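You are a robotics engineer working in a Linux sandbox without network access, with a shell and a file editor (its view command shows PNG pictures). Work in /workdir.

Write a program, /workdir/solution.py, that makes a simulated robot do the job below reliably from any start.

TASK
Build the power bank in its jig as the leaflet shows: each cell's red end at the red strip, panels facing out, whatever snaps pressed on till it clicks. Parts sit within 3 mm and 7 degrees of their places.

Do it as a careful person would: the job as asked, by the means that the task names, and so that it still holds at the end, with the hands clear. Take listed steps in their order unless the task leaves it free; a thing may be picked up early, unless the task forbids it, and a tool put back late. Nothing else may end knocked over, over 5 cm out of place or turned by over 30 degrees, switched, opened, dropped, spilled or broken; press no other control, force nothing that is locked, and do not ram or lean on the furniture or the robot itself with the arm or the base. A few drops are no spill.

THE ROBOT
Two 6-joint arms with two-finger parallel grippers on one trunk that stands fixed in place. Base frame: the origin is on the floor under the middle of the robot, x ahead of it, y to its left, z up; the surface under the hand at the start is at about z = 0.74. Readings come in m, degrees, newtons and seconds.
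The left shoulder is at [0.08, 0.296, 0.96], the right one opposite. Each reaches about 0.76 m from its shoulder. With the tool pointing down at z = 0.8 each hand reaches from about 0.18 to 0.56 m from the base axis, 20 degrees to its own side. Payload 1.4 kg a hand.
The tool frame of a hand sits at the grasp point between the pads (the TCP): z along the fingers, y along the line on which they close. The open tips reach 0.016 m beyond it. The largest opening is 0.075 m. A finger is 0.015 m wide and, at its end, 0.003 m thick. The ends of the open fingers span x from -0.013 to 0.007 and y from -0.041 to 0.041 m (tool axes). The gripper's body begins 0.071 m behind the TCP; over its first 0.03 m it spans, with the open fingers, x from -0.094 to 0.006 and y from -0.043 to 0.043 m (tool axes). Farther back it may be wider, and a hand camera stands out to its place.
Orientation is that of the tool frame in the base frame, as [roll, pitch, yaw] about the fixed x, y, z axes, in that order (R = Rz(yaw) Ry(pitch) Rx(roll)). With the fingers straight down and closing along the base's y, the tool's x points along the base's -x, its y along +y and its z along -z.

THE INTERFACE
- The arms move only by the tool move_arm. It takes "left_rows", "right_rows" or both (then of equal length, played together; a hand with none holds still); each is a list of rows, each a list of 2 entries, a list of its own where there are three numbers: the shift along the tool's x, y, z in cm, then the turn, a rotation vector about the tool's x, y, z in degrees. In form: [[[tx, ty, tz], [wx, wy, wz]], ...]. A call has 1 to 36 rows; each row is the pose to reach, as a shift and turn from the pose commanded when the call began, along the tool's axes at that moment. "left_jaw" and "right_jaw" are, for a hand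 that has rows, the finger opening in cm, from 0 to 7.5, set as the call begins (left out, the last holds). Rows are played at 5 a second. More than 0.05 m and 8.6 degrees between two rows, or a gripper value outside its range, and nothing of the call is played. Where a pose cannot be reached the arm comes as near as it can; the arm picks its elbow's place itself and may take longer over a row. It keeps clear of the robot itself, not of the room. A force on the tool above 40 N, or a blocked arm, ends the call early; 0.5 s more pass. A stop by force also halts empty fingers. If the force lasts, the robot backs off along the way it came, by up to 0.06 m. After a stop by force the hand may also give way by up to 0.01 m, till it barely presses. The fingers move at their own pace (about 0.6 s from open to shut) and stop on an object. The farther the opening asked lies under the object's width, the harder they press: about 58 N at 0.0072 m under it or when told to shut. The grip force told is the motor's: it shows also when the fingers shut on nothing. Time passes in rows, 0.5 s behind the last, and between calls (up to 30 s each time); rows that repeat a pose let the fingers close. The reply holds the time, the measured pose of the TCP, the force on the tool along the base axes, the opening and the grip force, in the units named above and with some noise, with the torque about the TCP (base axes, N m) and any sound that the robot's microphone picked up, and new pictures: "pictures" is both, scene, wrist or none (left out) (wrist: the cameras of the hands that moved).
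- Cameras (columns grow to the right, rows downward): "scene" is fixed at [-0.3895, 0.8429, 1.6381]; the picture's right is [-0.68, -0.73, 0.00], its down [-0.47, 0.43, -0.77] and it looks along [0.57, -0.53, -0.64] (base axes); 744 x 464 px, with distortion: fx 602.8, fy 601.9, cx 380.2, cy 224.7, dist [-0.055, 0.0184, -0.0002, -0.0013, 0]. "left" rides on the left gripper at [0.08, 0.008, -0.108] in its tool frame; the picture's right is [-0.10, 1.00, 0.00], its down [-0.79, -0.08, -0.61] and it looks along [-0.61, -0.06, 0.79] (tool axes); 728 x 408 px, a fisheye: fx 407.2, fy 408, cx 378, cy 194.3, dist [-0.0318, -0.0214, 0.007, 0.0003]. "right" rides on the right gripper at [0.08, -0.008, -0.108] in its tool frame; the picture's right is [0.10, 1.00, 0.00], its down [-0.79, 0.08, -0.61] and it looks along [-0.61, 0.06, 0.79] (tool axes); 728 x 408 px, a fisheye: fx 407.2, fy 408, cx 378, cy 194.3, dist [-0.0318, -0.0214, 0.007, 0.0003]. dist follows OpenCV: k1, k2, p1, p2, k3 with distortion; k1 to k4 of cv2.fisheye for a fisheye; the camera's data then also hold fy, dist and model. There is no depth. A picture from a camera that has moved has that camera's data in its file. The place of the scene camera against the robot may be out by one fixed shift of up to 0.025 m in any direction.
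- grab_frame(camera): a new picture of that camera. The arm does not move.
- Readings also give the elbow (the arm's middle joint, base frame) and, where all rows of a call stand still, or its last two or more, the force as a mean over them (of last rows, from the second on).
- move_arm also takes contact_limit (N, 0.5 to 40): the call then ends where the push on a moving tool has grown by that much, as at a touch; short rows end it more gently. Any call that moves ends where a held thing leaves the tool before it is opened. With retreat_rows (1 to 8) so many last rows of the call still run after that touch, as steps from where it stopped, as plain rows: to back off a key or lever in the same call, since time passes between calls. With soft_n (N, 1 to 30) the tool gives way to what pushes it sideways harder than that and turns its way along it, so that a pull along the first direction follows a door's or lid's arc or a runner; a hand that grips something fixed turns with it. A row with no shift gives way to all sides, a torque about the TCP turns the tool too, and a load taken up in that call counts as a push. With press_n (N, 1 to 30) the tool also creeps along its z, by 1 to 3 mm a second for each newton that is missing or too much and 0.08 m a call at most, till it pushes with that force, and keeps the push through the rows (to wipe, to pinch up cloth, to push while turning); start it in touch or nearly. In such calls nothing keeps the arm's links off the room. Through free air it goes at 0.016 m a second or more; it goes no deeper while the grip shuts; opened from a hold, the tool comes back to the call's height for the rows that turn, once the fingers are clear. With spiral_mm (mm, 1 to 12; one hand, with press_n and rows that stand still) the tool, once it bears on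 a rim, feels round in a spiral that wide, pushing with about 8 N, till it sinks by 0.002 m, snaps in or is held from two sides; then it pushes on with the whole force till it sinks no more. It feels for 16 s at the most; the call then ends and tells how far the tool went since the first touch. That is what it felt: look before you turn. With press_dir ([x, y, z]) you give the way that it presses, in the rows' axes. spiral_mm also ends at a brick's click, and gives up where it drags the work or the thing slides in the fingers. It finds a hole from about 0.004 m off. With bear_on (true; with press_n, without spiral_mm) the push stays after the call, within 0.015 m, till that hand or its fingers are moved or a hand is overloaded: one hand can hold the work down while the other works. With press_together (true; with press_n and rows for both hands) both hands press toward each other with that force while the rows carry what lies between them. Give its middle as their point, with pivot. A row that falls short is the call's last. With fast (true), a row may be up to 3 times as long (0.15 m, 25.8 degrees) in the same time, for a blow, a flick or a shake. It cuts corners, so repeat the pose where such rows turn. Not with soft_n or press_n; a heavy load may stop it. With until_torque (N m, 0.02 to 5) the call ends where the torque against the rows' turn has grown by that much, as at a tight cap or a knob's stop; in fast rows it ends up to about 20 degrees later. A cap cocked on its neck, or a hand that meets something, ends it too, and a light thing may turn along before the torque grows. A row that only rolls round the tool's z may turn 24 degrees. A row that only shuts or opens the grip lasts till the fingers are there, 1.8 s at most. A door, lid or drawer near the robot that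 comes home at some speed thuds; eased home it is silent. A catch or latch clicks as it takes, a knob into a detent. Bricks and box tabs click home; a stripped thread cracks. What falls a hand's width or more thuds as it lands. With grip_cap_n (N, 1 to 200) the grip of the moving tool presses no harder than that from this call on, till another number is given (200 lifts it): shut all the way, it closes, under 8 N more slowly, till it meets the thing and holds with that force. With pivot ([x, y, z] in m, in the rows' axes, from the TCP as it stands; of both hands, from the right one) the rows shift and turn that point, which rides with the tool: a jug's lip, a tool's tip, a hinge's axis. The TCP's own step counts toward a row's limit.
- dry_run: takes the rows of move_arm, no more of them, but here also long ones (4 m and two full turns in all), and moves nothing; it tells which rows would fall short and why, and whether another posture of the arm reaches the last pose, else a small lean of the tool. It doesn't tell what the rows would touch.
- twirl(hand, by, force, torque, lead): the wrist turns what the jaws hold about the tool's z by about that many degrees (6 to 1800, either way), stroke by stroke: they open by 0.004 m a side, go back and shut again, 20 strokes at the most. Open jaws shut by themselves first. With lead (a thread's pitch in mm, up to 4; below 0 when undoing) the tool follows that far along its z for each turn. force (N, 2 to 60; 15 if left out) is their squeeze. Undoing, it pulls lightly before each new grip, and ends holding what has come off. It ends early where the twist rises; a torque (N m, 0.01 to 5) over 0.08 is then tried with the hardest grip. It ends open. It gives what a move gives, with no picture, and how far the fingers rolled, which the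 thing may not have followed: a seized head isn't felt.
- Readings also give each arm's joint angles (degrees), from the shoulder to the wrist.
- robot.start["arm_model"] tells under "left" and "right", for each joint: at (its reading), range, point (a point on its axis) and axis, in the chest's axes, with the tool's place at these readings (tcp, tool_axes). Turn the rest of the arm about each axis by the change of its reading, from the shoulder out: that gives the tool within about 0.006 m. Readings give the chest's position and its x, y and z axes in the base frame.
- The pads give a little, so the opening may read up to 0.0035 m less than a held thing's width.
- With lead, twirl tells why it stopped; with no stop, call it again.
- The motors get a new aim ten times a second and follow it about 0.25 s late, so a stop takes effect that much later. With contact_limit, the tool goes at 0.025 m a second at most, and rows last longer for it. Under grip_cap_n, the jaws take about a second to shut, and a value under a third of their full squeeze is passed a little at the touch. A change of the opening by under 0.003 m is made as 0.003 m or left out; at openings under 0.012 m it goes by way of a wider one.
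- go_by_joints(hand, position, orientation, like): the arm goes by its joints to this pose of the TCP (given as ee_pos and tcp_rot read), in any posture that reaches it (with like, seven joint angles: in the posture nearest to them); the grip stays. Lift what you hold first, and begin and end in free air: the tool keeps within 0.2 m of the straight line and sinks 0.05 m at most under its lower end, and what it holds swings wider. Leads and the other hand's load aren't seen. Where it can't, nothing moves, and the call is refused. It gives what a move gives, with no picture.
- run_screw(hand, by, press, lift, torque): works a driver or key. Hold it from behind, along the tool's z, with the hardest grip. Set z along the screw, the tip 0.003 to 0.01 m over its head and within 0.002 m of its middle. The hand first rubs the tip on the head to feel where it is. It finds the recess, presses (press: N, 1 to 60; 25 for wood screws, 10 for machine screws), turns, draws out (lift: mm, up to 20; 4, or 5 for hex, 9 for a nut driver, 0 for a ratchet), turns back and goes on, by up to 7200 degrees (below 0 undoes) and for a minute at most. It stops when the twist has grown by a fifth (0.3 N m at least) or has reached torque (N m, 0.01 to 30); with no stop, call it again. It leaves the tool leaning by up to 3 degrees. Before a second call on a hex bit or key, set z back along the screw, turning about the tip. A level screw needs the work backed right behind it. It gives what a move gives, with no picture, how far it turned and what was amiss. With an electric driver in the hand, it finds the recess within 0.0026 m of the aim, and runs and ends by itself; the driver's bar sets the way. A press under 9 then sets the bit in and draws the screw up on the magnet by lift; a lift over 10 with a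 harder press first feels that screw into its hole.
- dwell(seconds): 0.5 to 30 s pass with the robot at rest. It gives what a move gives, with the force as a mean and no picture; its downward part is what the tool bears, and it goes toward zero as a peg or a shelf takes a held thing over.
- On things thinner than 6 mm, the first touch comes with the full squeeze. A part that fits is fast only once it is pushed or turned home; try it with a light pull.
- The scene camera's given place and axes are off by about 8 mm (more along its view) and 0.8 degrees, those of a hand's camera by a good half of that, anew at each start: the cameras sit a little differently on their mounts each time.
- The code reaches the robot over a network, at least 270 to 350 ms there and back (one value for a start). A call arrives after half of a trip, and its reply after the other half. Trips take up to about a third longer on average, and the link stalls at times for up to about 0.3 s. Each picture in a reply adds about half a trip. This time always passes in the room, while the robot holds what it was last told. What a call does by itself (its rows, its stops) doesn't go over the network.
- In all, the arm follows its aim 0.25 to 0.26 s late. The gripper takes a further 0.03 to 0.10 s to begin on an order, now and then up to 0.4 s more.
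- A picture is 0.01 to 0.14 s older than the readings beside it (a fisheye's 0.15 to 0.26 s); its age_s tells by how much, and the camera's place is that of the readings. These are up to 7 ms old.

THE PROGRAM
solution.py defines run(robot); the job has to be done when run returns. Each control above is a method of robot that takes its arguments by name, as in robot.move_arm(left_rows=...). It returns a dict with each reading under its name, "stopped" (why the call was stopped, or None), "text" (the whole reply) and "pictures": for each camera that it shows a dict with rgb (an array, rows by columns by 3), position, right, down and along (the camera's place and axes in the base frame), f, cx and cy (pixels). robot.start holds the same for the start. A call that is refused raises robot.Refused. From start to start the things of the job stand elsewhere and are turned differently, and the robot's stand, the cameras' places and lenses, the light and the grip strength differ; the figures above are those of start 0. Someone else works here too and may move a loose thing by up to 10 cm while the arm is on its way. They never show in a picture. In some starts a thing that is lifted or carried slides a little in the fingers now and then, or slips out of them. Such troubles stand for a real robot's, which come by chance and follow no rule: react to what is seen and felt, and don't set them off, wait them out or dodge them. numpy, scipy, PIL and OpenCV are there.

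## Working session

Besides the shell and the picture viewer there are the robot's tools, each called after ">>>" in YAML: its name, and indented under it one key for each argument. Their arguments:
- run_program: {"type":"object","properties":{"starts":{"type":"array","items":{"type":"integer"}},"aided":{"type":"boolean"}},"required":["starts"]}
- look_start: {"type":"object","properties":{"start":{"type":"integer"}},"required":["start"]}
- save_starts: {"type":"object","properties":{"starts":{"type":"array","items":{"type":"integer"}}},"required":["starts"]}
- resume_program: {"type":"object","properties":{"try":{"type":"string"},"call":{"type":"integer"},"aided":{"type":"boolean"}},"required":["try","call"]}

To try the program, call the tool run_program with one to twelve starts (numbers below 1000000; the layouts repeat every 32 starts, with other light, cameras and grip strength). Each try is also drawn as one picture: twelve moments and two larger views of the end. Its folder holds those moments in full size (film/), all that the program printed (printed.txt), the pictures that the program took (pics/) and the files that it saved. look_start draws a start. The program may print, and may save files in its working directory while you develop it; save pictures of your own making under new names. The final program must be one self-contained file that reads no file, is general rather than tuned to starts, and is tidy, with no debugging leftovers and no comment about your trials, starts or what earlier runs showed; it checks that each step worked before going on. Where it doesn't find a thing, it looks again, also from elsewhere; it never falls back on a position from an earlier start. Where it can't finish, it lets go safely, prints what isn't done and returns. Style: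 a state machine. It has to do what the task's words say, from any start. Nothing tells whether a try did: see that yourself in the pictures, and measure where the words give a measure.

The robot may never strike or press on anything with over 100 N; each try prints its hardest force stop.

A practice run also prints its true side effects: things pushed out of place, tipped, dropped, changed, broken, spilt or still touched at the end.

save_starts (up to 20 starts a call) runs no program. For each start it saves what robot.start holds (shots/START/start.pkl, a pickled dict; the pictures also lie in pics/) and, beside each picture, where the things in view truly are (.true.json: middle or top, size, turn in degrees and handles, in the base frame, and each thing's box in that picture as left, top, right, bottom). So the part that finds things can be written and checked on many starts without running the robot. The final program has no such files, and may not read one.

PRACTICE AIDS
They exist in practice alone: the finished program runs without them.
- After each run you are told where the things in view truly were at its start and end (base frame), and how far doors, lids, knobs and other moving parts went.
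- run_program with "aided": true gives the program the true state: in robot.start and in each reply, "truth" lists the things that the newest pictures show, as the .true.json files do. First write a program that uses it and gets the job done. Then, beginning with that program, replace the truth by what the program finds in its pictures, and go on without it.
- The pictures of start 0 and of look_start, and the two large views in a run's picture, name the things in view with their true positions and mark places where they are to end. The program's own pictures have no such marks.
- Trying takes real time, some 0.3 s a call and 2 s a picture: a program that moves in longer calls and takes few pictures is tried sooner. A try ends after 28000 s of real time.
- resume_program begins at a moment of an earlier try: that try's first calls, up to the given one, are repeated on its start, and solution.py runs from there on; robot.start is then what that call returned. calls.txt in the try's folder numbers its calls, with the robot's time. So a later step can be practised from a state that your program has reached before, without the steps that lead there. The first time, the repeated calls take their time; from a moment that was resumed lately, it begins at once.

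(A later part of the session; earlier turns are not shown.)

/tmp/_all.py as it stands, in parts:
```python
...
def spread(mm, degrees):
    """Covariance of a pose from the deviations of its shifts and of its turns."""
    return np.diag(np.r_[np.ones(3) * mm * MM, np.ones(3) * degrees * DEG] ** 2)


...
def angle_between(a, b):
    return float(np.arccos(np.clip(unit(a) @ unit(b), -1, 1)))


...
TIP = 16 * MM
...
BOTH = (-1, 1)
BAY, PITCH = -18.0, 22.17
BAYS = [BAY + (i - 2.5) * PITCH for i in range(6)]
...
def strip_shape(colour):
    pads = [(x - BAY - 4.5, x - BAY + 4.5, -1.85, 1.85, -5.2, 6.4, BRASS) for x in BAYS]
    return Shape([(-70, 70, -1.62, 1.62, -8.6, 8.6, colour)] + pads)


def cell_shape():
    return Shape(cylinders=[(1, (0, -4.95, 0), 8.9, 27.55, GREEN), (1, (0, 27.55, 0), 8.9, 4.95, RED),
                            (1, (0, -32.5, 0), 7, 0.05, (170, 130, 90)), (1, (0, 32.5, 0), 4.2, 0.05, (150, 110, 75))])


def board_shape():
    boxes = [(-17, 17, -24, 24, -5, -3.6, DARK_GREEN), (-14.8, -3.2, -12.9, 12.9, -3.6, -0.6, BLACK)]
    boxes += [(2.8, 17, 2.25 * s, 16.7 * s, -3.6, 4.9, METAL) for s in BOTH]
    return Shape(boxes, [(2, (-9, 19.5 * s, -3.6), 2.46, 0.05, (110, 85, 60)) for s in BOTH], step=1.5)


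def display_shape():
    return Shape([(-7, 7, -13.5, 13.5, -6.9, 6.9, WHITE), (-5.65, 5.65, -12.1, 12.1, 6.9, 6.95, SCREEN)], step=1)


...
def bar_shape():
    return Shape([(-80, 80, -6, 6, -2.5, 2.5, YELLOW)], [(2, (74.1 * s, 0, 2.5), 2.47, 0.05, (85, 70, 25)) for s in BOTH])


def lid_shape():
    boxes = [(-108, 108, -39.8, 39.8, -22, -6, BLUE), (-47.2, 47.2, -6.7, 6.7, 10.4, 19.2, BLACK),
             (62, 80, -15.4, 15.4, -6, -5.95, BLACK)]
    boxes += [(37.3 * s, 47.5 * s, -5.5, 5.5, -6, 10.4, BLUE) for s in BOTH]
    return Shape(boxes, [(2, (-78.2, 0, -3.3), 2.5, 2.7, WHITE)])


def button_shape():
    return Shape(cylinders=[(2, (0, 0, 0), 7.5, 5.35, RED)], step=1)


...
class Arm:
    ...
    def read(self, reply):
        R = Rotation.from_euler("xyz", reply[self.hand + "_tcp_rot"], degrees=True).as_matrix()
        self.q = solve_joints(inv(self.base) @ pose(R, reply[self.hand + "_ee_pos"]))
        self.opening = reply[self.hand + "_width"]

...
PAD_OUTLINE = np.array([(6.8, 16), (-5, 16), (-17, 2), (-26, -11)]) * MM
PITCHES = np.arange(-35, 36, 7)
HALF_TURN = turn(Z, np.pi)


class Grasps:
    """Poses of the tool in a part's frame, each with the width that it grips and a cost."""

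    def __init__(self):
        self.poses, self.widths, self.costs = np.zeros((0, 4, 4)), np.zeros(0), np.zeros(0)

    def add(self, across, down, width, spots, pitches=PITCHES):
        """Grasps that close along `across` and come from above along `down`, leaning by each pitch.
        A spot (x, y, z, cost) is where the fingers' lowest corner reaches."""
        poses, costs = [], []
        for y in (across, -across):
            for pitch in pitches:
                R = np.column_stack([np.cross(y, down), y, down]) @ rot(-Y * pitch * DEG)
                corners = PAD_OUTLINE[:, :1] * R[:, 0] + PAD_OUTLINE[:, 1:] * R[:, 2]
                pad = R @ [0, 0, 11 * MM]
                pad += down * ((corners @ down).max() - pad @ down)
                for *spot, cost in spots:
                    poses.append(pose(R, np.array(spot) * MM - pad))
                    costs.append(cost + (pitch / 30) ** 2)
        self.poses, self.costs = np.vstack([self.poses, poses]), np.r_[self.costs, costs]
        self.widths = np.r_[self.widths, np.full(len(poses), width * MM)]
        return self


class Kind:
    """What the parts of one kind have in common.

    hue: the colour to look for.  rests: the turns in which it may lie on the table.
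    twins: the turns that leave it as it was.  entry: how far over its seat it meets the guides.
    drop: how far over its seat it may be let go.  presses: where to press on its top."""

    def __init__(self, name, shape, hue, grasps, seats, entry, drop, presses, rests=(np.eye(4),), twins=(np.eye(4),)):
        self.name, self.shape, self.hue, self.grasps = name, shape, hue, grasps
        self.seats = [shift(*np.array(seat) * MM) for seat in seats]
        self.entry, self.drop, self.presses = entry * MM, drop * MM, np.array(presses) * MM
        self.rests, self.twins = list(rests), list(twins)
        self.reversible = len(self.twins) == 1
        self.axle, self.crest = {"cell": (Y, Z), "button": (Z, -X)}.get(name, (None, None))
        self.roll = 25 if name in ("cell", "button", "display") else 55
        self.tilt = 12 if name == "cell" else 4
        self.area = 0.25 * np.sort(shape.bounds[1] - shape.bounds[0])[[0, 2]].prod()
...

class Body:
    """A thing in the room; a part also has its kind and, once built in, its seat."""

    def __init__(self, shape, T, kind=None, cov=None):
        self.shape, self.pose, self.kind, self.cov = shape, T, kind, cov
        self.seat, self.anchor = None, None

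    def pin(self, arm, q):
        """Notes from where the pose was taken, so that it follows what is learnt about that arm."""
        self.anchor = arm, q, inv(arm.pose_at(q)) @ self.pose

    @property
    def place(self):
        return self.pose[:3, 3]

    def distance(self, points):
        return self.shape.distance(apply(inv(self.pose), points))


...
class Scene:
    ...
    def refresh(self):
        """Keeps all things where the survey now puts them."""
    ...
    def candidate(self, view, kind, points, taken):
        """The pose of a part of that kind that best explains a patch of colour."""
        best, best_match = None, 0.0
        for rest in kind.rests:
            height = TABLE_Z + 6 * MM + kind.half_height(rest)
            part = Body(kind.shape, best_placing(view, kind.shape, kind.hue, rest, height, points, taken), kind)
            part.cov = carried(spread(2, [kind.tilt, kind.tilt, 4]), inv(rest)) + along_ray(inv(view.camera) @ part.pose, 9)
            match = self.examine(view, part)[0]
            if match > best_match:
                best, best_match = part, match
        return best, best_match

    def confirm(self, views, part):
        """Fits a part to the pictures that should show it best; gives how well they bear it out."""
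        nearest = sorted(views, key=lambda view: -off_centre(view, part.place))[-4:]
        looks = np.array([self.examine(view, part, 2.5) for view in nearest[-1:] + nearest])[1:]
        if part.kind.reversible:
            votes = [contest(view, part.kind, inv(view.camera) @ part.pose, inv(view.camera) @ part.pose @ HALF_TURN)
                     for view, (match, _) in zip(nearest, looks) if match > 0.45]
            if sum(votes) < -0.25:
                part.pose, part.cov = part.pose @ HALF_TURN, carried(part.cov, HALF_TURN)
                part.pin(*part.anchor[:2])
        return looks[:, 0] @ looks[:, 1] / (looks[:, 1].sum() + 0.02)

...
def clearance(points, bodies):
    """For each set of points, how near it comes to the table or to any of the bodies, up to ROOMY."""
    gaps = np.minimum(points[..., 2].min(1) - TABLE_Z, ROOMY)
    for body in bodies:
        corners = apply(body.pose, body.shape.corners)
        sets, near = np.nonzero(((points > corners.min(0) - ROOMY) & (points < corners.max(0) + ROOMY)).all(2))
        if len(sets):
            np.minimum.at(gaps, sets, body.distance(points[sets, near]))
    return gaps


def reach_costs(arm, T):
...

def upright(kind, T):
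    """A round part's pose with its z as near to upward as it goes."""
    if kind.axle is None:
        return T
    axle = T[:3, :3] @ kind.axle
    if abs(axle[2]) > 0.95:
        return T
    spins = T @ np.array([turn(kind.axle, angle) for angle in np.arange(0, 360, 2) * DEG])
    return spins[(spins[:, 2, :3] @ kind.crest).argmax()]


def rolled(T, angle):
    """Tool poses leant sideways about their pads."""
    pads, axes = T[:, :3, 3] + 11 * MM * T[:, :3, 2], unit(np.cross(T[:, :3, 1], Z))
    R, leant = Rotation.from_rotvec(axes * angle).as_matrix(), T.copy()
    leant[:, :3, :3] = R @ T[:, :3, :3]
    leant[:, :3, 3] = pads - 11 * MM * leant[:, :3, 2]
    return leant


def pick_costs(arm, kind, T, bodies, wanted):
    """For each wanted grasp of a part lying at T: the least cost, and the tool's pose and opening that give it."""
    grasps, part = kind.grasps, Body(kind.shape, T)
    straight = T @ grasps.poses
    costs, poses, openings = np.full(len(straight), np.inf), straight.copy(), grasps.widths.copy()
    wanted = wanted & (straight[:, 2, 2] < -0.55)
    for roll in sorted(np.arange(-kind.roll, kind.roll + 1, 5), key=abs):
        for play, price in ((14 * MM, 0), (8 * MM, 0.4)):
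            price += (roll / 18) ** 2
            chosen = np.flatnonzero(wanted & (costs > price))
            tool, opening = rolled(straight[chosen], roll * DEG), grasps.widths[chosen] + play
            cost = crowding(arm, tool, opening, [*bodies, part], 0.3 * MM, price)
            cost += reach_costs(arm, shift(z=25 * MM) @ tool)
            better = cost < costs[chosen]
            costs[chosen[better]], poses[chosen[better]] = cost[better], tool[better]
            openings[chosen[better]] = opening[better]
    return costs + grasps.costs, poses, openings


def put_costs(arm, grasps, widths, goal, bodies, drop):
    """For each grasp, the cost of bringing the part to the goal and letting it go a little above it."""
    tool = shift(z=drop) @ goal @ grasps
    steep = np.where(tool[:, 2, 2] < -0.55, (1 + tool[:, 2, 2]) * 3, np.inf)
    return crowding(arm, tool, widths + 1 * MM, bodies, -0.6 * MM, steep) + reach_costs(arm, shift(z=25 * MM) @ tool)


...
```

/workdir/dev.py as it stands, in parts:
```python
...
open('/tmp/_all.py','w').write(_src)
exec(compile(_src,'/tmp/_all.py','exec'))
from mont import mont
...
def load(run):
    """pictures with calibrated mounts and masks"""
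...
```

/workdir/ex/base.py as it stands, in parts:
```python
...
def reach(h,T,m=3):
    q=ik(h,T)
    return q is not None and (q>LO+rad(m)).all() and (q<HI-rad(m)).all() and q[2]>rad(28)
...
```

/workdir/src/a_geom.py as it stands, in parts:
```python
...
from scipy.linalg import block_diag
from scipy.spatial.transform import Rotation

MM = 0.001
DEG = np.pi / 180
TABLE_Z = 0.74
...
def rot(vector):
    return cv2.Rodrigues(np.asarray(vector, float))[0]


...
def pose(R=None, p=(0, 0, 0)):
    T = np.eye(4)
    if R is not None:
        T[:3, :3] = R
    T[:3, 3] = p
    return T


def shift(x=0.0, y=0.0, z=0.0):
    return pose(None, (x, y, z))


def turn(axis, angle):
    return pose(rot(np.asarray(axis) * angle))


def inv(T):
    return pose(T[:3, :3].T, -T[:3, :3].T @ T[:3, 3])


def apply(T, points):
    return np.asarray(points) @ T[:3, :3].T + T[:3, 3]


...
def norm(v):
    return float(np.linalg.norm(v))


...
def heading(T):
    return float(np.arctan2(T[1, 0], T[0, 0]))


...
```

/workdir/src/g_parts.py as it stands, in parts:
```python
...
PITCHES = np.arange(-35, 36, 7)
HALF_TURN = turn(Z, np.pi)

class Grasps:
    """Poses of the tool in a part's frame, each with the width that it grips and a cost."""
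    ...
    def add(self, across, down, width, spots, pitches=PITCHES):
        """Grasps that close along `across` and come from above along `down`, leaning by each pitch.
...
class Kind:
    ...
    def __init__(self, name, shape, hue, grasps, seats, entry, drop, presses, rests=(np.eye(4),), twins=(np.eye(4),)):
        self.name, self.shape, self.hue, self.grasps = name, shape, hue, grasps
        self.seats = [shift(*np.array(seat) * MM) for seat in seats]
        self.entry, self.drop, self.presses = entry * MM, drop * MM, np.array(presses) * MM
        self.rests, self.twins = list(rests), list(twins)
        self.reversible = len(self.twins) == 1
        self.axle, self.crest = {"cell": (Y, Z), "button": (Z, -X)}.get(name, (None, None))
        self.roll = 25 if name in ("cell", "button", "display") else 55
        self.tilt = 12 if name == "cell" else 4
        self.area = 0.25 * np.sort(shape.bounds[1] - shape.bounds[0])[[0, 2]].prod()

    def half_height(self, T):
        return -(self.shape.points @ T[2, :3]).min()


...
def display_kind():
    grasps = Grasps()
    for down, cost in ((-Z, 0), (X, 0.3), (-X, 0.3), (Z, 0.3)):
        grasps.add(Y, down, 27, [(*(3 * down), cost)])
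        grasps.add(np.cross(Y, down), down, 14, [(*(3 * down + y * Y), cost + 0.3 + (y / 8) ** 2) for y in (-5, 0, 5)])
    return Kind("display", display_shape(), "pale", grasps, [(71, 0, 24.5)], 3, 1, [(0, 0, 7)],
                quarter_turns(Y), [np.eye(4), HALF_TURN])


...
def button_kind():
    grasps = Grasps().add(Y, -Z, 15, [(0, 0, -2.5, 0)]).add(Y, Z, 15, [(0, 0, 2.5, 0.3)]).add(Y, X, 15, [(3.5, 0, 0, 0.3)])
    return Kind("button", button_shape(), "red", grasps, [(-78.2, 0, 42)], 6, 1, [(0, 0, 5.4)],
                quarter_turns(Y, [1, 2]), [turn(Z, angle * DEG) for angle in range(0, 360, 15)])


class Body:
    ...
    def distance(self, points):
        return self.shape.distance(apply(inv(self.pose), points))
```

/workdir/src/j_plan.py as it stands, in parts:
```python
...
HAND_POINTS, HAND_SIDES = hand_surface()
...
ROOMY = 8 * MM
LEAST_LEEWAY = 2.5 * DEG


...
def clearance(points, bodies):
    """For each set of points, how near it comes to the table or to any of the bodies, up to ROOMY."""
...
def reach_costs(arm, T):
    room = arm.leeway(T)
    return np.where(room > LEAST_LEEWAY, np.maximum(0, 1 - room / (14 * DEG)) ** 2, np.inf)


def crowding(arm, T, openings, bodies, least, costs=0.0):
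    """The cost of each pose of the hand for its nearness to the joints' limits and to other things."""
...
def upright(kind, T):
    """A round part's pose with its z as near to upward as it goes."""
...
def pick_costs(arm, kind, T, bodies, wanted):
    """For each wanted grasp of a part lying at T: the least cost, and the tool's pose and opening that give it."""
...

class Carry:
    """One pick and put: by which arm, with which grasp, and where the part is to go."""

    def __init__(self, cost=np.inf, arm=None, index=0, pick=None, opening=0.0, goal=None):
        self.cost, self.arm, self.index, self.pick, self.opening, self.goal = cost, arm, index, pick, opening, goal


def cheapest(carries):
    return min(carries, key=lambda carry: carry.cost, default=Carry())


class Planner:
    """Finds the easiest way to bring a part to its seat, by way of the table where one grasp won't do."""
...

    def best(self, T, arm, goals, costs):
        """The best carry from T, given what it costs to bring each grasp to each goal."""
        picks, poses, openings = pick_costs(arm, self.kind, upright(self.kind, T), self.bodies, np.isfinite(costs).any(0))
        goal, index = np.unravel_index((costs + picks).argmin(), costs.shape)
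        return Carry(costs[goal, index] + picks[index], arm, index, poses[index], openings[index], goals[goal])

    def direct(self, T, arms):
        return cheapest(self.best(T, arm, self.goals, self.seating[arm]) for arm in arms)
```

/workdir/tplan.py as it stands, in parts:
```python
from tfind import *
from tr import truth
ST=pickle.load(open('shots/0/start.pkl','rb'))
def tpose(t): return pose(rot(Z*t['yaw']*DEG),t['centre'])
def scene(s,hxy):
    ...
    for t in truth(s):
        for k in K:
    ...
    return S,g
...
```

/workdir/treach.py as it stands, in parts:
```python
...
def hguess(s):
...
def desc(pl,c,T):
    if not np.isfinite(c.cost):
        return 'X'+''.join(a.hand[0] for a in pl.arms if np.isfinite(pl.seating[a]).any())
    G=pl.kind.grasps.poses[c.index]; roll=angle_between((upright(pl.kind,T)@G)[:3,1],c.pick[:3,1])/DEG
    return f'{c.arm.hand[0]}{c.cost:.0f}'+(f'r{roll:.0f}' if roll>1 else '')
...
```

```bash
cd /workdir; df -h . | tail -1; du -sh runs; ls runs/008_start8 runs/008_start8/pics | head -30; head -5 runs/008_start8/calls.txt; cat ex/e6.py | head -40; python3 - <<'E'
import pickle
L=pickle.load(open('runs/008_start8/log.pkl','rb'))
ks=set()
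for r in L: ks|=set(r)
print(ks)
print([r['text'] for r in L if r.get('stopped')][0][:1500])
E
```

```text
/dev/vda        252G  2.2G   79G   3% /
662M	runs
runs/008_start8:
calls.txt
film
film.png
log.pkl
pics
printed.txt
solution.py

runs/008_start8/pics:
000_left.json
000_left.png
000_right.json
000_right.png
000_scene.json
000_scene.png
006_left.json
006_left.png
011_left.json
011_left.png
015_left.json
015_left.png
1 1.1 s go_by_joints
2 2.8 s go_by_joints
3 5.6 s move_arm
4 7.2 s move_arm
5 9.1 s move_arm
def run(robot):
    e=Ex(robot)
    V=[(0.27,0.39,0.97,24,-5,7.5),(0.24,0.26,0.95,-10,-20,4.5),(0.36,0.18,0.97,-10,-3,0),(0.44,0.18,0.93,-3,25,0),(0.40,0.50,0.95,-20,8,0)]
    for k,(x,y,z,yaw,pitch,w) in enumerate(V):
        Ts={h:TT(tool(yaw*s,pitch),[x,y*s,z]) for h,s in(('left',1),('right',-1))}
        if k==0:
            for h in sorted(Ts,key=lambda h:-abs(e.cmd[h][1,3])):
                T=Ts[h]; e.cmd[h]=T
                e.call('go_by_joints','sync',hand=h,position=T[:3,3].tolist(),orientation=Rot.from_matrix(T[:3,:3]).as_euler('xyz',degrees=True).tolist())
        P={h:interp(e.cmd[h],Ts[h],0.04)+[Ts[h]]*2 for h in Ts}; n=max(len(p) for p in P.values()); kw={}
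        for h in Ts:
            p=P[h]+[Ts[h]]*(n-len(P[h])); D=[inv(e.cmd[h])@T for T in p]
            kw[h+'_rows']=[[(d[:3,3]*100).tolist(),deg(rv(d[:3,:3])).tolist()] for d in D]; kw[h+'_jaw']=w; e.cmd[h]=Ts[h]
        r=e.call('move_arm',f'ov{k}',pictures='wrist',**kw)
        if r['stopped'] or any('reach' in k for k in r): print(k,r['stopped'])
    e.save()
{'right_ft_torque', 'right_contact_force', 'truth', 'left_joint angles', 'chest axes', 'cmd', 'right_tcp_rot', 'right_ee_pos', 't', 'stopped in row 4 (left hand)', 'left_ft_torque', 'tag', 'right_mean force', 'left_width', 'left_ee_pos', 'arm_model', 'stopped in row 6 (left hand)', 'right_joint angles', "left joints allow a turn about the tool's z of", 'right_gripper_force', 'stops so far', 'left_elbow', 'left_tcp_rot', 'right_elbow', 'stopped', 'left_contact_force', 'left_gripper_force', 'right_width', 'text', 'left_mean force', 'chest position', 'args', 'pictures'}
t: 22.8
left_ee_pos: [0.297, 0.0032, 0.7611]
left_tcp_rot: [179.6, -4.3, 149.8]
left_contact_force: [0.7, -0.7, 1.7]
left_ft_torque: [0.04, 0.06, -0.04]
left_width: 0.0
left_gripper_force: 0.1
left_joint angles: [48.9, 50.3, 0.0, 84.9, 49.0, 89.0, 18.6]
left_elbow: [0.2071, 0.1321, 1.1291]
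right_ee_pos: [0.2499, -0.4509, 0.959]
right_tcp_rot: [-179.8, -0.3, 179.8]
right_contact_force: [0.4, 0.4, -0.1]
right_ft_torque: [-0.02, 0.0, 0.01]
right_width: 0.075
right_gripper_force: 0.0
right_joint angles: [-32.6, 1.7, 0.0, 107.7, 70.7, 90.3, -32.4]
right_elbow: [0.084, -0.3149, 1.2239]
left joints allow a turn about the tool's z of: [140.0, -100.0]
chest position: [-0.0, 0.0001, 0.9599]
chest axes: [[1.0, 0.0, 0.0001], [0.0, 1.0, 0.0], [-0.0001, 0.0, 1.0]]
stops so far: 1, the hardest at 41 N
stopped in row 6 (left hand): the force on the tool passed its limit at 41 N (the readings are from after the stop); the commanded pose is now the measured one
```

```bash
cd /workdir; cat >> src/j_plan.py <<'E'

    def free_spots(self, count=8):
        """Places on the bare table, spread out and with as much room round them as there is."""
        spots = np.array([(x, y, TABLE_Z + 4 * MM) for x in np.arange(0.22, 0.56, 0.015) for y in np.arange(-0.5, 0.56, 0.015)])
        room = np.min([body.distance(spots) for body in self.bodies], 0) - norm(self.kind.shape.bounds[1, :2])
        merits, chosen = np.minimum(room, 0.05) - 0.03 * abs(spots[:, 1]) - 0.05 * abs(spots[:, 0] - 0.33), []
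        merits[room < 0] -= 0.02
        for _ in range(count):
            chosen.append(spots[merits.argmax()])
            merits[np.linalg.norm(spots - chosen[-1], axis=1) < 0.07] = -np.inf
        return chosen

    def stopovers(self):
        """Poses in which the part could rest on the table."""
        kind, poses = self.kind, []
        for x, y, _ in self.free_spots():
            for rest in kind.rests[:kind.stable]:
                for yaw in np.arange(0, 360, 20) * DEG:
                    T = pose(rot(Z * yaw), (x, y, TABLE_Z + kind.half_height(rest))) @ rest
                    if clearance(apply(shift(z=ROOMY) @ T, kind.shape.points)[None], self.bodies)[0] > 6 * MM:
                        poses.append(T)
        return np.array(poses)

    def detour(self, T, arms):
        """The best carry to a place on the table from which the seat can be reached."""
        grasps, stops = self.kind.grasps, self.stopovers()
        if not len(stops):
            return Carry()
        takes = stops[:, None] @ grasps.poses
        puts = eased(takes)
        take = {arm: table_costs(arm, takes) + grasps.costs for arm in self.arms}
        put = {arm: table_costs(arm, puts) for arm in self.arms}
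        onward = {arm: self.seating[arm].min(0) for arm in self.arms}
        for _ in range(2):
            worth = np.min([(take[arm] + onward[arm]).min(1) for arm in self.arms], 0)[:, None] + DETOUR
            onward = {arm: np.minimum(onward[arm], (put[arm] + worth).min(0)) for arm in self.arms}
        carries = []
        for arm in arms:
            picks, poses, openings = self.picks(arm, T, np.isfinite(put[arm] + worth).any(0))
            costs = put[arm] + worth + picks
            stop, index = np.unravel_index(np.argsort(costs, None)[:600], costs.shape)
            costs = crowding(arm, puts[stop, index], grasps.widths[index] + 8 * MM, self.bodies, 0, costs[stop, index])
            stop, index = stop[costs.argmin()], index[costs.argmin()]
            goal = puts[stop, index] @ inv(grasps.poses[index])
            goal[2, 3] = TABLE_Z + self.kind.half_height(goal)
            carries.append(Carry(costs.min(), arm, index, poses[index], openings[index], goal, False))
        return cheapest(carries)

    def plan(self, T, arms):
        carry = self.direct(T, arms)
        return carry if carry.cost < DETOUR + 1 else cheapest([carry, self.detour(T, arms)])
E
python3 - <<'E'
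s=open('/workdir/src/j_plan.py').read()
s=s.replace('''class Carry:''','''def eased(T):
    """Tool poses, turned back about their pads where they lean a little more than the table allows."""
    pitch = np.arctan2(-T[..., 2, 0], -T[..., 2, 2]).ravel()
    back = np.clip(pitch - pitch.clip(-32 * DEG, 38 * DEG), -15 * DEG, 15 * DEG)
    turns = np.tile(np.eye(4), (len(back), 1, 1))
    turns[:, :3, :3] = Rotation.from_rotvec(np.outer(back, Y)).as_matrix()
    return T @ shift(z=11 * MM) @ turns.reshape(T.shape) @ shift(z=-11 * MM)


def table_costs(arm, T):
    """A rough cost of tool poses that take a part from the bare table."""
    lowest = (T[..., 2, :3] @ HAND_CORNERS.T).min(-1) + T[..., 2, 3]
    usable = (lowest > TABLE_Z + 0.5 * MM) & (T[..., 2, 2] < -0.55) & (abs(T[..., 2, 1]) < 0.1)
    return np.where(usable, reach_costs(arm, T), np.inf)


class Carry:''')
s=s.replace('''CHEST =''','''HAND_CORNERS = HAND_POINTS[ConvexHull(HAND_POINTS[:, ::2]).vertices]
CHEST =''').replace("LEAST_LEEWAY = 2.5 * DEG","LEAST_LEEWAY = 2.5 * DEG\nDETOUR = 3.0")
s=s.replace('''opening=0.0, goal=None):
        self.cost, self.arm, self.index, self.pick, self.opening, self.goal = cost, arm, index, pick, opening, goal''','''opening=0.0, goal=None, final=True):
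        self.cost, self.arm, self.index, self.pick, self.opening = cost, arm, index, pick, opening
        self.goal, self.final = goal, final''')
s=s.replace('''    def best(self, T, arm, goals, costs):
        """The best carry from T, given what it costs to bring each grasp to each goal."""
        picks, poses, openings = pick_costs(arm, self.kind, upright(self.kind, T), self.bodies, np.isfinite(costs).any(0))
        goal, index = np.unravel_index((costs + picks).argmin(), costs.shape)
        return Carry(costs[goal, index] + picks[index], arm, index, poses[index], openings[index], goals[goal])

    def direct(self, T, arms):
        return cheapest(self.best(T, arm, self.goals, self.seating[arm]) for arm in arms)
''','''    def picks(self, arm, T, wanted):
        return pick_costs(arm, self.kind, upright(self.kind, T), self.bodies, wanted)

    def direct(self, T, arms):
        """The best carry from the pose T straight to the seat."""
        carries = []
        for arm in arms:
            picks, poses, openings = self.picks(arm, T, np.isfinite(self.seating[arm]).any(0))
            costs = self.seating[arm] + picks
            goal, index = np.unravel_index(costs.argmin(), costs.shape)
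            carries.append(Carry(costs.min(), arm, index, poses[index], openings[index], self.goals[goal]))
        return cheapest(carries)
''')
open('/workdir/src/j_plan.py','w').write(s)
s=open('/workdir/src/a_geom.py').read()
s=s.replace("from scipy.spatial.transform","from scipy.spatial import ConvexHull\nfrom scipy.spatial.transform")
open('/workdir/src/a_geom.py','w').write(s)
s=open('/workdir/src/g_parts.py').read()
s=s.replace('''        self.tilt = 12''','''        self.stable = 0 if "strip" in name or "panel" in name else 1
        self.tilt = 12''')
s=s.replace('''        grasps.add(Y, down, 27, [(*(3 * down), cost)])''','''        grasps.add(Y, down, 27, [(*(3 * down), cost)], STEEP_PITCHES)''').replace("HALF_TURN = turn","STEEP_PITCHES = np.arange(-35, 43, 7)\nHALF_TURN = turn")
s=s.replace('''Grasps().add(Y, -Z, 15, [(0, 0, -2.5, 0)]).add(Y, Z, 15, [(0, 0, 2.5, 0.3)]).add(Y, X, 15, [(3.5, 0, 0, 0.3)])''','''Grasps().add(Y, -Z, 15, [(0, 0, -2.5, 0)]).add(Y, Z, 15, [(0, 0, 2.5, 0.3)], STEEP_PITCHES)
    grasps.add(Y, X, 15, [(3.5, 0, 0, 0.3)], STEEP_PITCHES)''')
open('/workdir/src/g_parts.py','w').write(s)
E
cat > t.py <<'E'
from treach import *
for s in map(int,sys.argv[1:]):
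    S,g=scene(s,hguess(s)); o=[]; t=time.time()
    for k in ['red','black','cell','board','display','lamp','port','bar','lid','button']:
        l=[]
        for p,seat in zip(g(k),K[k].seats):
            if k in('cell','display','button') and p.t['tilt']:
                if k=='cell': p.pose=p.pose@turn(X,min(p.t['tilt']%90,15)*DEG*0); p.pose[2,3]+=0.002
                elif p.t['tilt']>60: p.pose=p.pose@turn(Y,np.pi/2)
            pl=Planner(S,p,seat); T=p.pose; d=''
            for i in range(3):
                c=pl.plan(T,pl.arms); d+=desc(pl,c,T)
                if c.final: break
                T=c.goal.copy(); T=pose(rot(Z*heading(T)) if k!='cell' else T[:3,:3],T[:3,3]); T[2,3]=.74+p.kind.half_height(T); d+='>'
            if '>' in d or 'X' in d or c.cost>3.5: l.append(d)
            p.seat=seat; S.refresh()
        if l: o.append(k[:3]+' '+','.join(l))
    print(s,' '.join(o),f'{time.time()-t:.0f}s',flush=True)
E
export OMP_NUM_THREADS=1 OPENBLAS_NUM_THREADS=1; python3 t.py `seq 0 15` >/tmp/o1 & python3 t.py `seq 16 31` >/tmp/o2; wait; cat /tmp/o1 /tmp/o2
```

```text
0 cel l4>l1 5s
1 cel l4>l1 4s
2 cel l4>l1,l4>l1 but Xlr 5s
3 cel l4>l1 5s
4 cel l4>l1,l4>l1 5s
5 cel l4>l1 3s
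6 cel l5>l1,l4>l1,l4>r1 bar r4r15 lid l11r40>l1 4s
7 cel l4>l1,l4>l1,l4>l1 bar l8r25 but Xl 3s
8 cel r4r10 3s
9 red l4r30 cel l4>l1 lid l7r20>l1 but Xlr 4s
10 cel l4>l1 lid r5r15>r1 4s
11 bar Xl but Xl 2s
12 cel l4>l1 bar Xl 2s
13 cel l4>l1,l4>l1,l4>r1 3s
14 cel l4>l1 2s
15 cel l4>l1,l4>l1 bar Xl 2s
16 dis Xlr 4s
17 cel l4>l1 lid r5r15>r0 4s
18 cel Xlr,l4>r1,l4>r1 5s
19 cel l4>l1 3s
20 cel l4>l1 bar Xl but r4>l0 3s
21 cel l4>l1,l4>l1,l4>l1,l6r5>l1 lid l11r45 6s
22 cel l4>r1,l4r10 3s
23 cel l4>l1,l4>l1,l4>r1,l4>r1 3s
24  2s
25 cel l4>l1 3s
26 bar l10r40 2s
27 cel l4>l1,l4>l1,l4r5>r1 3s
28 cel l4>l1,l4>l1,l4>l1 3s
29  3s
30 cel l4>l1 dis Xlr 5s
31 cel l5r5>l1,l4>l1,l4>l1,l4>l1,l4>l1 3s
```

```bash
cd /workdir; python3 - <<'E'
s=open('/workdir/src/g_parts.py').read()
a=s.index('class Grasps:'); b=s.index('class Body:')
s=s[:a]+'''class Grasps:
    """Poses of the tool in a part's frame, each with the width that it grips and a cost."""

    def __init__(self):
        self.poses, self.widths, self.costs = np.zeros((0, 4, 4)), np.zeros(0), np.zeros(0)

    def add(self, T, width, cost):
        self.poses, self.widths = np.vstack([self.poses, [T]]), np.r_[self.widths, width * MM]
        self.costs = np.r_[self.costs, cost]

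    def from_above(self, across, width, spots, down=-Z):
        """Grasps that close along `across`, at several leans. A spot (x, y, z, cost) is where the fingertips reach."""
        for y in (across, -across):
            for pitch in range(-35, 36, 7):
                R = np.column_stack([np.cross(y, down), y, down]) @ rot(-Y * pitch * DEG)
                corners = PAD_OUTLINE[:, :1] * R[:, 0] + PAD_OUTLINE[:, 1:] * R[:, 2]
                pad = R @ PAD
                pad += down * ((corners @ down).max() - pad @ down)
                for *spot, cost in spots:
                    self.add(pose(R, np.array(spot) * MM - pad), width, cost + (pitch / 30) ** 2)
        return self

    def all_round(self, width, depths):
        """Grasps that close along y and come from any side. A depth (mm, cost) is how far the tips pass the middle."""
        for side in np.eye(4), HALF_TURN:
            for angle in np.arange(0, 360, 7.5) * DEG:
                for depth, cost in depths:
                    self.add(turn(Y, angle) @ side @ shift(-MM, 0, depth * MM - TIP), width, cost + np.sin(2 * angle) ** 2 / 2)
        return self


@dataclass(eq=False)
class Kind:
    """What the parts of one kind have in common; lengths in millimetres."""

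    name: str
    shape: Shape
    hue: str                    # the colour to look for
    grasps: Grasps
    seats: list                 # in the housing
    entry: float                # how far over its seat it meets its guides
    drop: float                 # how far over its seat it may be let go
    presses: list               # where to press on its top
    rests: tuple = (np.eye(4),)  # the turns in which it may lie; the first is upright
    twins: tuple = (np.eye(4),)  # the turns that leave it as it was
    axle: np.ndarray = None     # about which it is round
    roll: int = 25              # how far the hand may lean sideways when it takes the part
    stands: bool = True         # whether it can be put down upright on the table

    def __post_init__(self):
        self.seats = [shift(*np.array(seat) * MM) for seat in self.seats]
        self.entry, self.drop, self.presses = self.entry * MM, self.drop * MM, np.array(self.presses) * MM
        self.area = 0.25 * np.sort(self.shape.bounds[1] - self.shape.bounds[0])[[0, 2]].prod()

    def half_height(self, T):
        return -(self.shape.points @ T[2, :3]).min()

    def stances(self, T):
        """The poses that look like T and suit the grasps: a round part may be spun about its axle."""
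        if self.axle is None:
            return [T]
        spins = T @ np.array([turn(self.axle, angle) for angle in np.arange(0, 360, 3) * DEG])
        if abs(T[2, :3] @ self.axle) > 0.9:
            return spins[:60:6]
        return [spins[(spins[:, 2, :3] @ np.roll(self.axle, 1)).argmax()]]


def quarter_turns(axis, quarters=(1, 2, 3)):
    return [np.eye(4)] + [turn(axis, q * np.pi / 2) for q in quarters]


def strip_kind(name, colour, hue, side):
    grasps = Grasps().from_above(Y, 3.3, [(x, 0, 0.6, (x / 45) ** 2) for x in np.arange(-55, 56, 11)])
    return Kind(name, strip_shape(colour), hue, grasps, [(BAY, 34.8 * side, 17.6)], 11, 3.5, [(-35, 0, 8.6), (35, 0, 8.6)],
                quarter_turns(X, [1]), EITHER_WAY, roll=40, stands=False)


def panel_kind(name, shape, hue, end):
    grasps = Grasps().from_above(X, 3.6, [(0, y, 1.5, (y / 15) ** 2) for y in np.arange(-14, 15, 7)])
    return Kind(name, shape, hue, grasps, [(103.4 * end, 0, 21.1)], 10.8, 3, [(0, 0, 12.1)], quarter_turns(Y, [1, 3]),
                roll=40, stands=False)


def cell_kind():
    grasps = Grasps().from_above(X, 18, [(0, y, -4, (y / 20) ** 2) for y in np.arange(-18, 19, 6)])
    return Kind("cell", cell_shape(), "green", grasps, [(x, 0, 18) for x in BAYS], 17.3, 4.5, [(0, 0, 9)], axle=Y)


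def board_kind():
    grasps = Grasps().from_above(Y, 48, [(x, 0, -7.7, (x / 10) ** 2) for x in (-6, -3, 0, 3, 6)])
    grasps.from_above(X, 34, [(0, y, -7.7, 2 + (y / 10) ** 2) for y in (-8, 0, 8)])
    return Kind("circuit board", board_shape(), "green", grasps, [(80, 0, 18)], 4.4, 1, [(-9, 0, -0.6)], quarter_turns(Y, [2]))


def display_kind():
    grasps = Grasps().all_round(27, [(3.5, 0), (1, 0.4)])
    grasps.from_above(X, 14, [(0, y, -3, 0.3 + (y / 8) ** 2) for y in (-5, 0, 5)])
    return Kind("display", display_shape(), "pale", grasps, [(71, 0, 24.5)], 3, 1, [(0, 0, 7)], quarter_turns(Y), EITHER_WAY)


def bar_kind():
    spots = [(x, 0, z, (x / 40) ** 2 + cost) for x in np.arange(-60, 61, 10) for z, cost in ((-2.8, 0), (-1.7, 0.3))]
    return Kind("bar", bar_shape(), "yellow", Grasps().from_above(Y, 12, spots), [(BAY, 16 * s, 30.2) for s in BOTH], 3.8, 1.5,
                [(-66, 0, 2.5), (66, 0, 2.5)], twins=EITHER_WAY, roll=40)


def lid_kind():
    grasps = Grasps().from_above(Y, 13.4, [(x, 0, 4, (x / 22) ** 2) for x in np.arange(-30, 31, 10)])
    return Kind("lid", lid_shape(), "blue", grasps, [(0, 0, 42)], 13.5, 2, [(0, 0, 20)], roll=55)


def button_kind():
    grasps = Grasps().all_round(15, [(2.5, 0), (0.5, 0.4), (-1.5, 1)])
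    return Kind("button", button_shape(), "red", grasps, [(-78.2, 0, 42)], 6, 1, [(0, 0, 5.4)], quarter_turns(Y, [1]),
                [turn(Z, angle * DEG) for angle in range(0, 360, 20)], axle=Z)


'''+s[b:]
s=s.replace('''PITCHES = np.arange(-35, 36, 7)
STEEP_PITCHES = np.arange(-35, 43, 7)
HALF_TURN = turn(Z, np.pi)''','''PAD = 11 * MM * Z
HALF_TURN = turn(Z, np.pi)
EITHER_WAY = (np.eye(4), HALF_TURN)''')
open('/workdir/src/g_parts.py','w').write(s)
s=open('/workdir/src/a_geom.py').read()
s="from dataclasses import dataclass\n\n"+s
open('/workdir/src/a_geom.py','w').write(s)
s=open('/workdir/src/i_scene.py').read()
s=s.replace("if part.kind.reversible:","if len(part.kind.twins) == 1:").replace("spread(2, [kind.tilt, kind.tilt, 4])","spread(2, 5 if kind.axle is None else [12, 12, 4])")
open('/workdir/src/i_scene.py','w').write(s)
s=open('/workdir/src/j_plan.py').read()
a=s.index('def upright('); b=s.index('def rolled(')
s=s[:a]+s[b:]
a=s.index('def pick_costs('); b=s.index('def put_costs(')
s=s[:a]+'''def pick_costs(arm, kind, T, bodies, wanted):
    """For each wanted grasp of a part lying at T: the least cost, and the tool's pose and opening that give it."""
    grasps, part = kind.grasps, Body(kind.shape, T)
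    costs, poses, openings = np.full(len(wanted), np.inf), grasps.poses.copy(), grasps.widths.copy()
    for roll in sorted(np.arange(-kind.roll, kind.roll + 1, 5), key=abs):
        for (play, price), stance in product(((14 * MM, 0), (8 * MM, 0.4)), kind.stances(T)):
            straight, price = stance @ grasps.poses, price + (roll / 18) ** 2
            chosen = np.flatnonzero(wanted & (straight[:, 2, 2] < -0.55) & (costs > price))
            tool, opening = rolled(straight[chosen], roll * DEG), grasps.widths[chosen] + play
            cost = crowding(arm, tool, opening, [*bodies, part], 0.3 * MM, price)
            cost += reach_costs(arm, shift(z=25 * MM) @ tool)
            better = cost < costs[chosen]
            costs[chosen[better]], poses[chosen[better]] = cost[better], tool[better]
            openings[chosen[better]] = opening[better]
    return costs + grasps.costs, poses, openings


'''+s[b:]
s=s.replace("pick_costs(arm, self.kind, upright(self.kind, T), self.bodies, wanted)","pick_costs(arm, self.kind, T, self.bodies, wanted)")
s=s.replace('''            for rest in kind.rests[:kind.stable]:
                for yaw in np.arange(0, 360, 20) * DEG:
                    T = pose(rot(Z * yaw), (x, y, TABLE_Z + kind.half_height(rest))) @ rest
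                    if clearance(apply(shift(z=ROOMY) @ T, kind.shape.points)[None], self.bodies)[0] > 6 * MM:
                        poses.append(T)''','''            for rest, yaw in product(kind.rests[:kind.stands], np.arange(0, 360, 20) * DEG):
                T = pose(rot(Z * yaw), (x, y, TABLE_Z + kind.half_height(rest))) @ rest
                if min(body.distance(apply(T, kind.shape.points[::3])).min() for body in self.bodies) > 8 * MM:
                    poses.append(T)''')
s=s.replace("T[:, :3, 3] + 11 * MM * T[:, :3, 2]","T[:, :3, 3] + T[:, :3, :3] @ PAD").replace("pads - 11 * MM * leant[:, :3, 2]","pads - leant[:, :3, :3] @ PAD").replace("T @ shift(z=11 * MM) @ turns.reshape(T.shape) @ shift(z=-11 * MM)","T @ shift(*PAD) @ turns.reshape(T.shape) @ shift(*-PAD)")
s=s.replace('''    gaps = np.minimum(points[..., 2].min(1) - TABLE_Z, ROOMY)
    for body in bodies:
        corners = apply(body.pose, body.shape.corners)
        sets, near = np.nonzero(((points > corners.min(0) - ROOMY) & (points < corners.max(0) + ROOMY)).all(2))
        if len(sets):
            np.minimum.at(gaps, sets, body.distance(points[sets, near]))
    return gaps''','''    gaps = np.minimum(points[..., 2].min(1) - TABLE_Z, ROOMY)
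    first, last = points.min((0, 1), initial=np.inf), points.max((0, 1), initial=-np.inf)
    for body in bodies:
        corners = apply(body.pose, body.shape.corners)
        low, high = corners.min(0) - ROOMY, corners.max(0) + ROOMY
        if (last > low).all() and (first < high).all():
            sets, near = np.nonzero(((points > low) & (points < high)).all(2))
            np.minimum.at(gaps, sets, body.distance(points[sets, near]))
    return gaps''')
open('/workdir/src/j_plan.py','w').write(s)
s=open('/workdir/src/a_geom.py').read()
s=s.replace("from dataclasses import dataclass\n","from dataclasses import dataclass\nfrom itertools import product\n")
open('/workdir/src/a_geom.py','w').write(s)
s=open('treach.py').read()
s=s.replace("roll=angle_between((upright(pl.kind,T)@G)[:3,1],c.pick[:3,1])/DEG","roll=abs(np.arcsin(c.pick[2,1]))/DEG")
open('treach.py','w').write(s)
s=open('dev.py').read()
s=s.replace("exec(compile(_src,'/tmp/_all.py','exec'))","exec(compile(_src,'/tmp/_all.py','exec'),globals())")
open('dev.py','w').write(s)
E
export OMP_NUM_THREADS=1 OPENBLAS_NUM_THREADS=1; python3 t.py 2 7 9 11 12 >/tmp/o1 & python3 t.py 16 18 20 26 30 >/tmp/o2; wait; cat /tmp/o1 /tmp/o2
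```

```text
2 cel l4>l1,l4>l1 but Xlr 4s
7 cel l4>l1,l4>l1,l4>l1 bar r5r5>l2 but Xlr 6s
9 red l4r30 cel l4>l1 lid l7r20>l1 4s
11 bar r5r5>l2 4s
12 cel l4>l1 bar r5r10>l2 5s
16 dis Xlr 4s
18 cel Xlr,l4>r1,l4>r1 8s
20 cel l4>l1 bar r6r15>l2 7s
26 bar r5r5>l2 5s
30 cel l4>l1 dis r5>l0 6s
```

```bash
cd /workdir; cat > t2.py <<'E'
from treach import *
for s,k in ((2,'button'),(7,'button'),(16,'display'),(18,'cell')):
    S,g=scene(s,hguess(s))
    for p in g(k):
        if p.t['tilt']>60 and k!='cell': p.pose=p.pose@turn(Y,np.pi/2)
        pl=Planner(S,p,K[k].seats[0])
        print(s,p.t['centre'],p.t['tilt'],p.t['yaw'],[int(np.isfinite(pl.picks(a,p.pose,np.ones(len(K[k].grasps.widths),bool))[0]).sum()) for a in pl.arms],[ (b.kind.name if b.kind else 'fx',round(b.distance(p.place)*1e3)) for b in pl.bodies if b.distance(p.place)<.025])
E
python3 t2.py
```

```text
2 [0.655, -0.328, 0.747] 90 75.0 [0, 2] [('fx', 13)]
7 [0.769, -0.232, 0.745] 0 24.0 [0, 0] []
16 [0.422, -0.473, 0.747] 90 -49.0 [0, 14] [('fx', 16)]
18 [0.34, 0.537, 0.749] 0 -152.0 [154, 0] []
18 [0.205, 0.276, 0.749] 0 -83.0 [47, 68] []
18 [0.384, 0.293, 0.757] 45 -90.0 [0, 0] [('fx', 9), ('cell', 15)]
18 [0.39, 0.269, 0.758] 56 91.0 [0, 0] [('fx', 7), ('cell', 15)]
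18 [0.215, 0.134, 0.749] 0 -133.0 [74, 129] []
18 [0.383, 0.17, 0.757] 30 100.0 [73, 34] [('fx', 9)]
```

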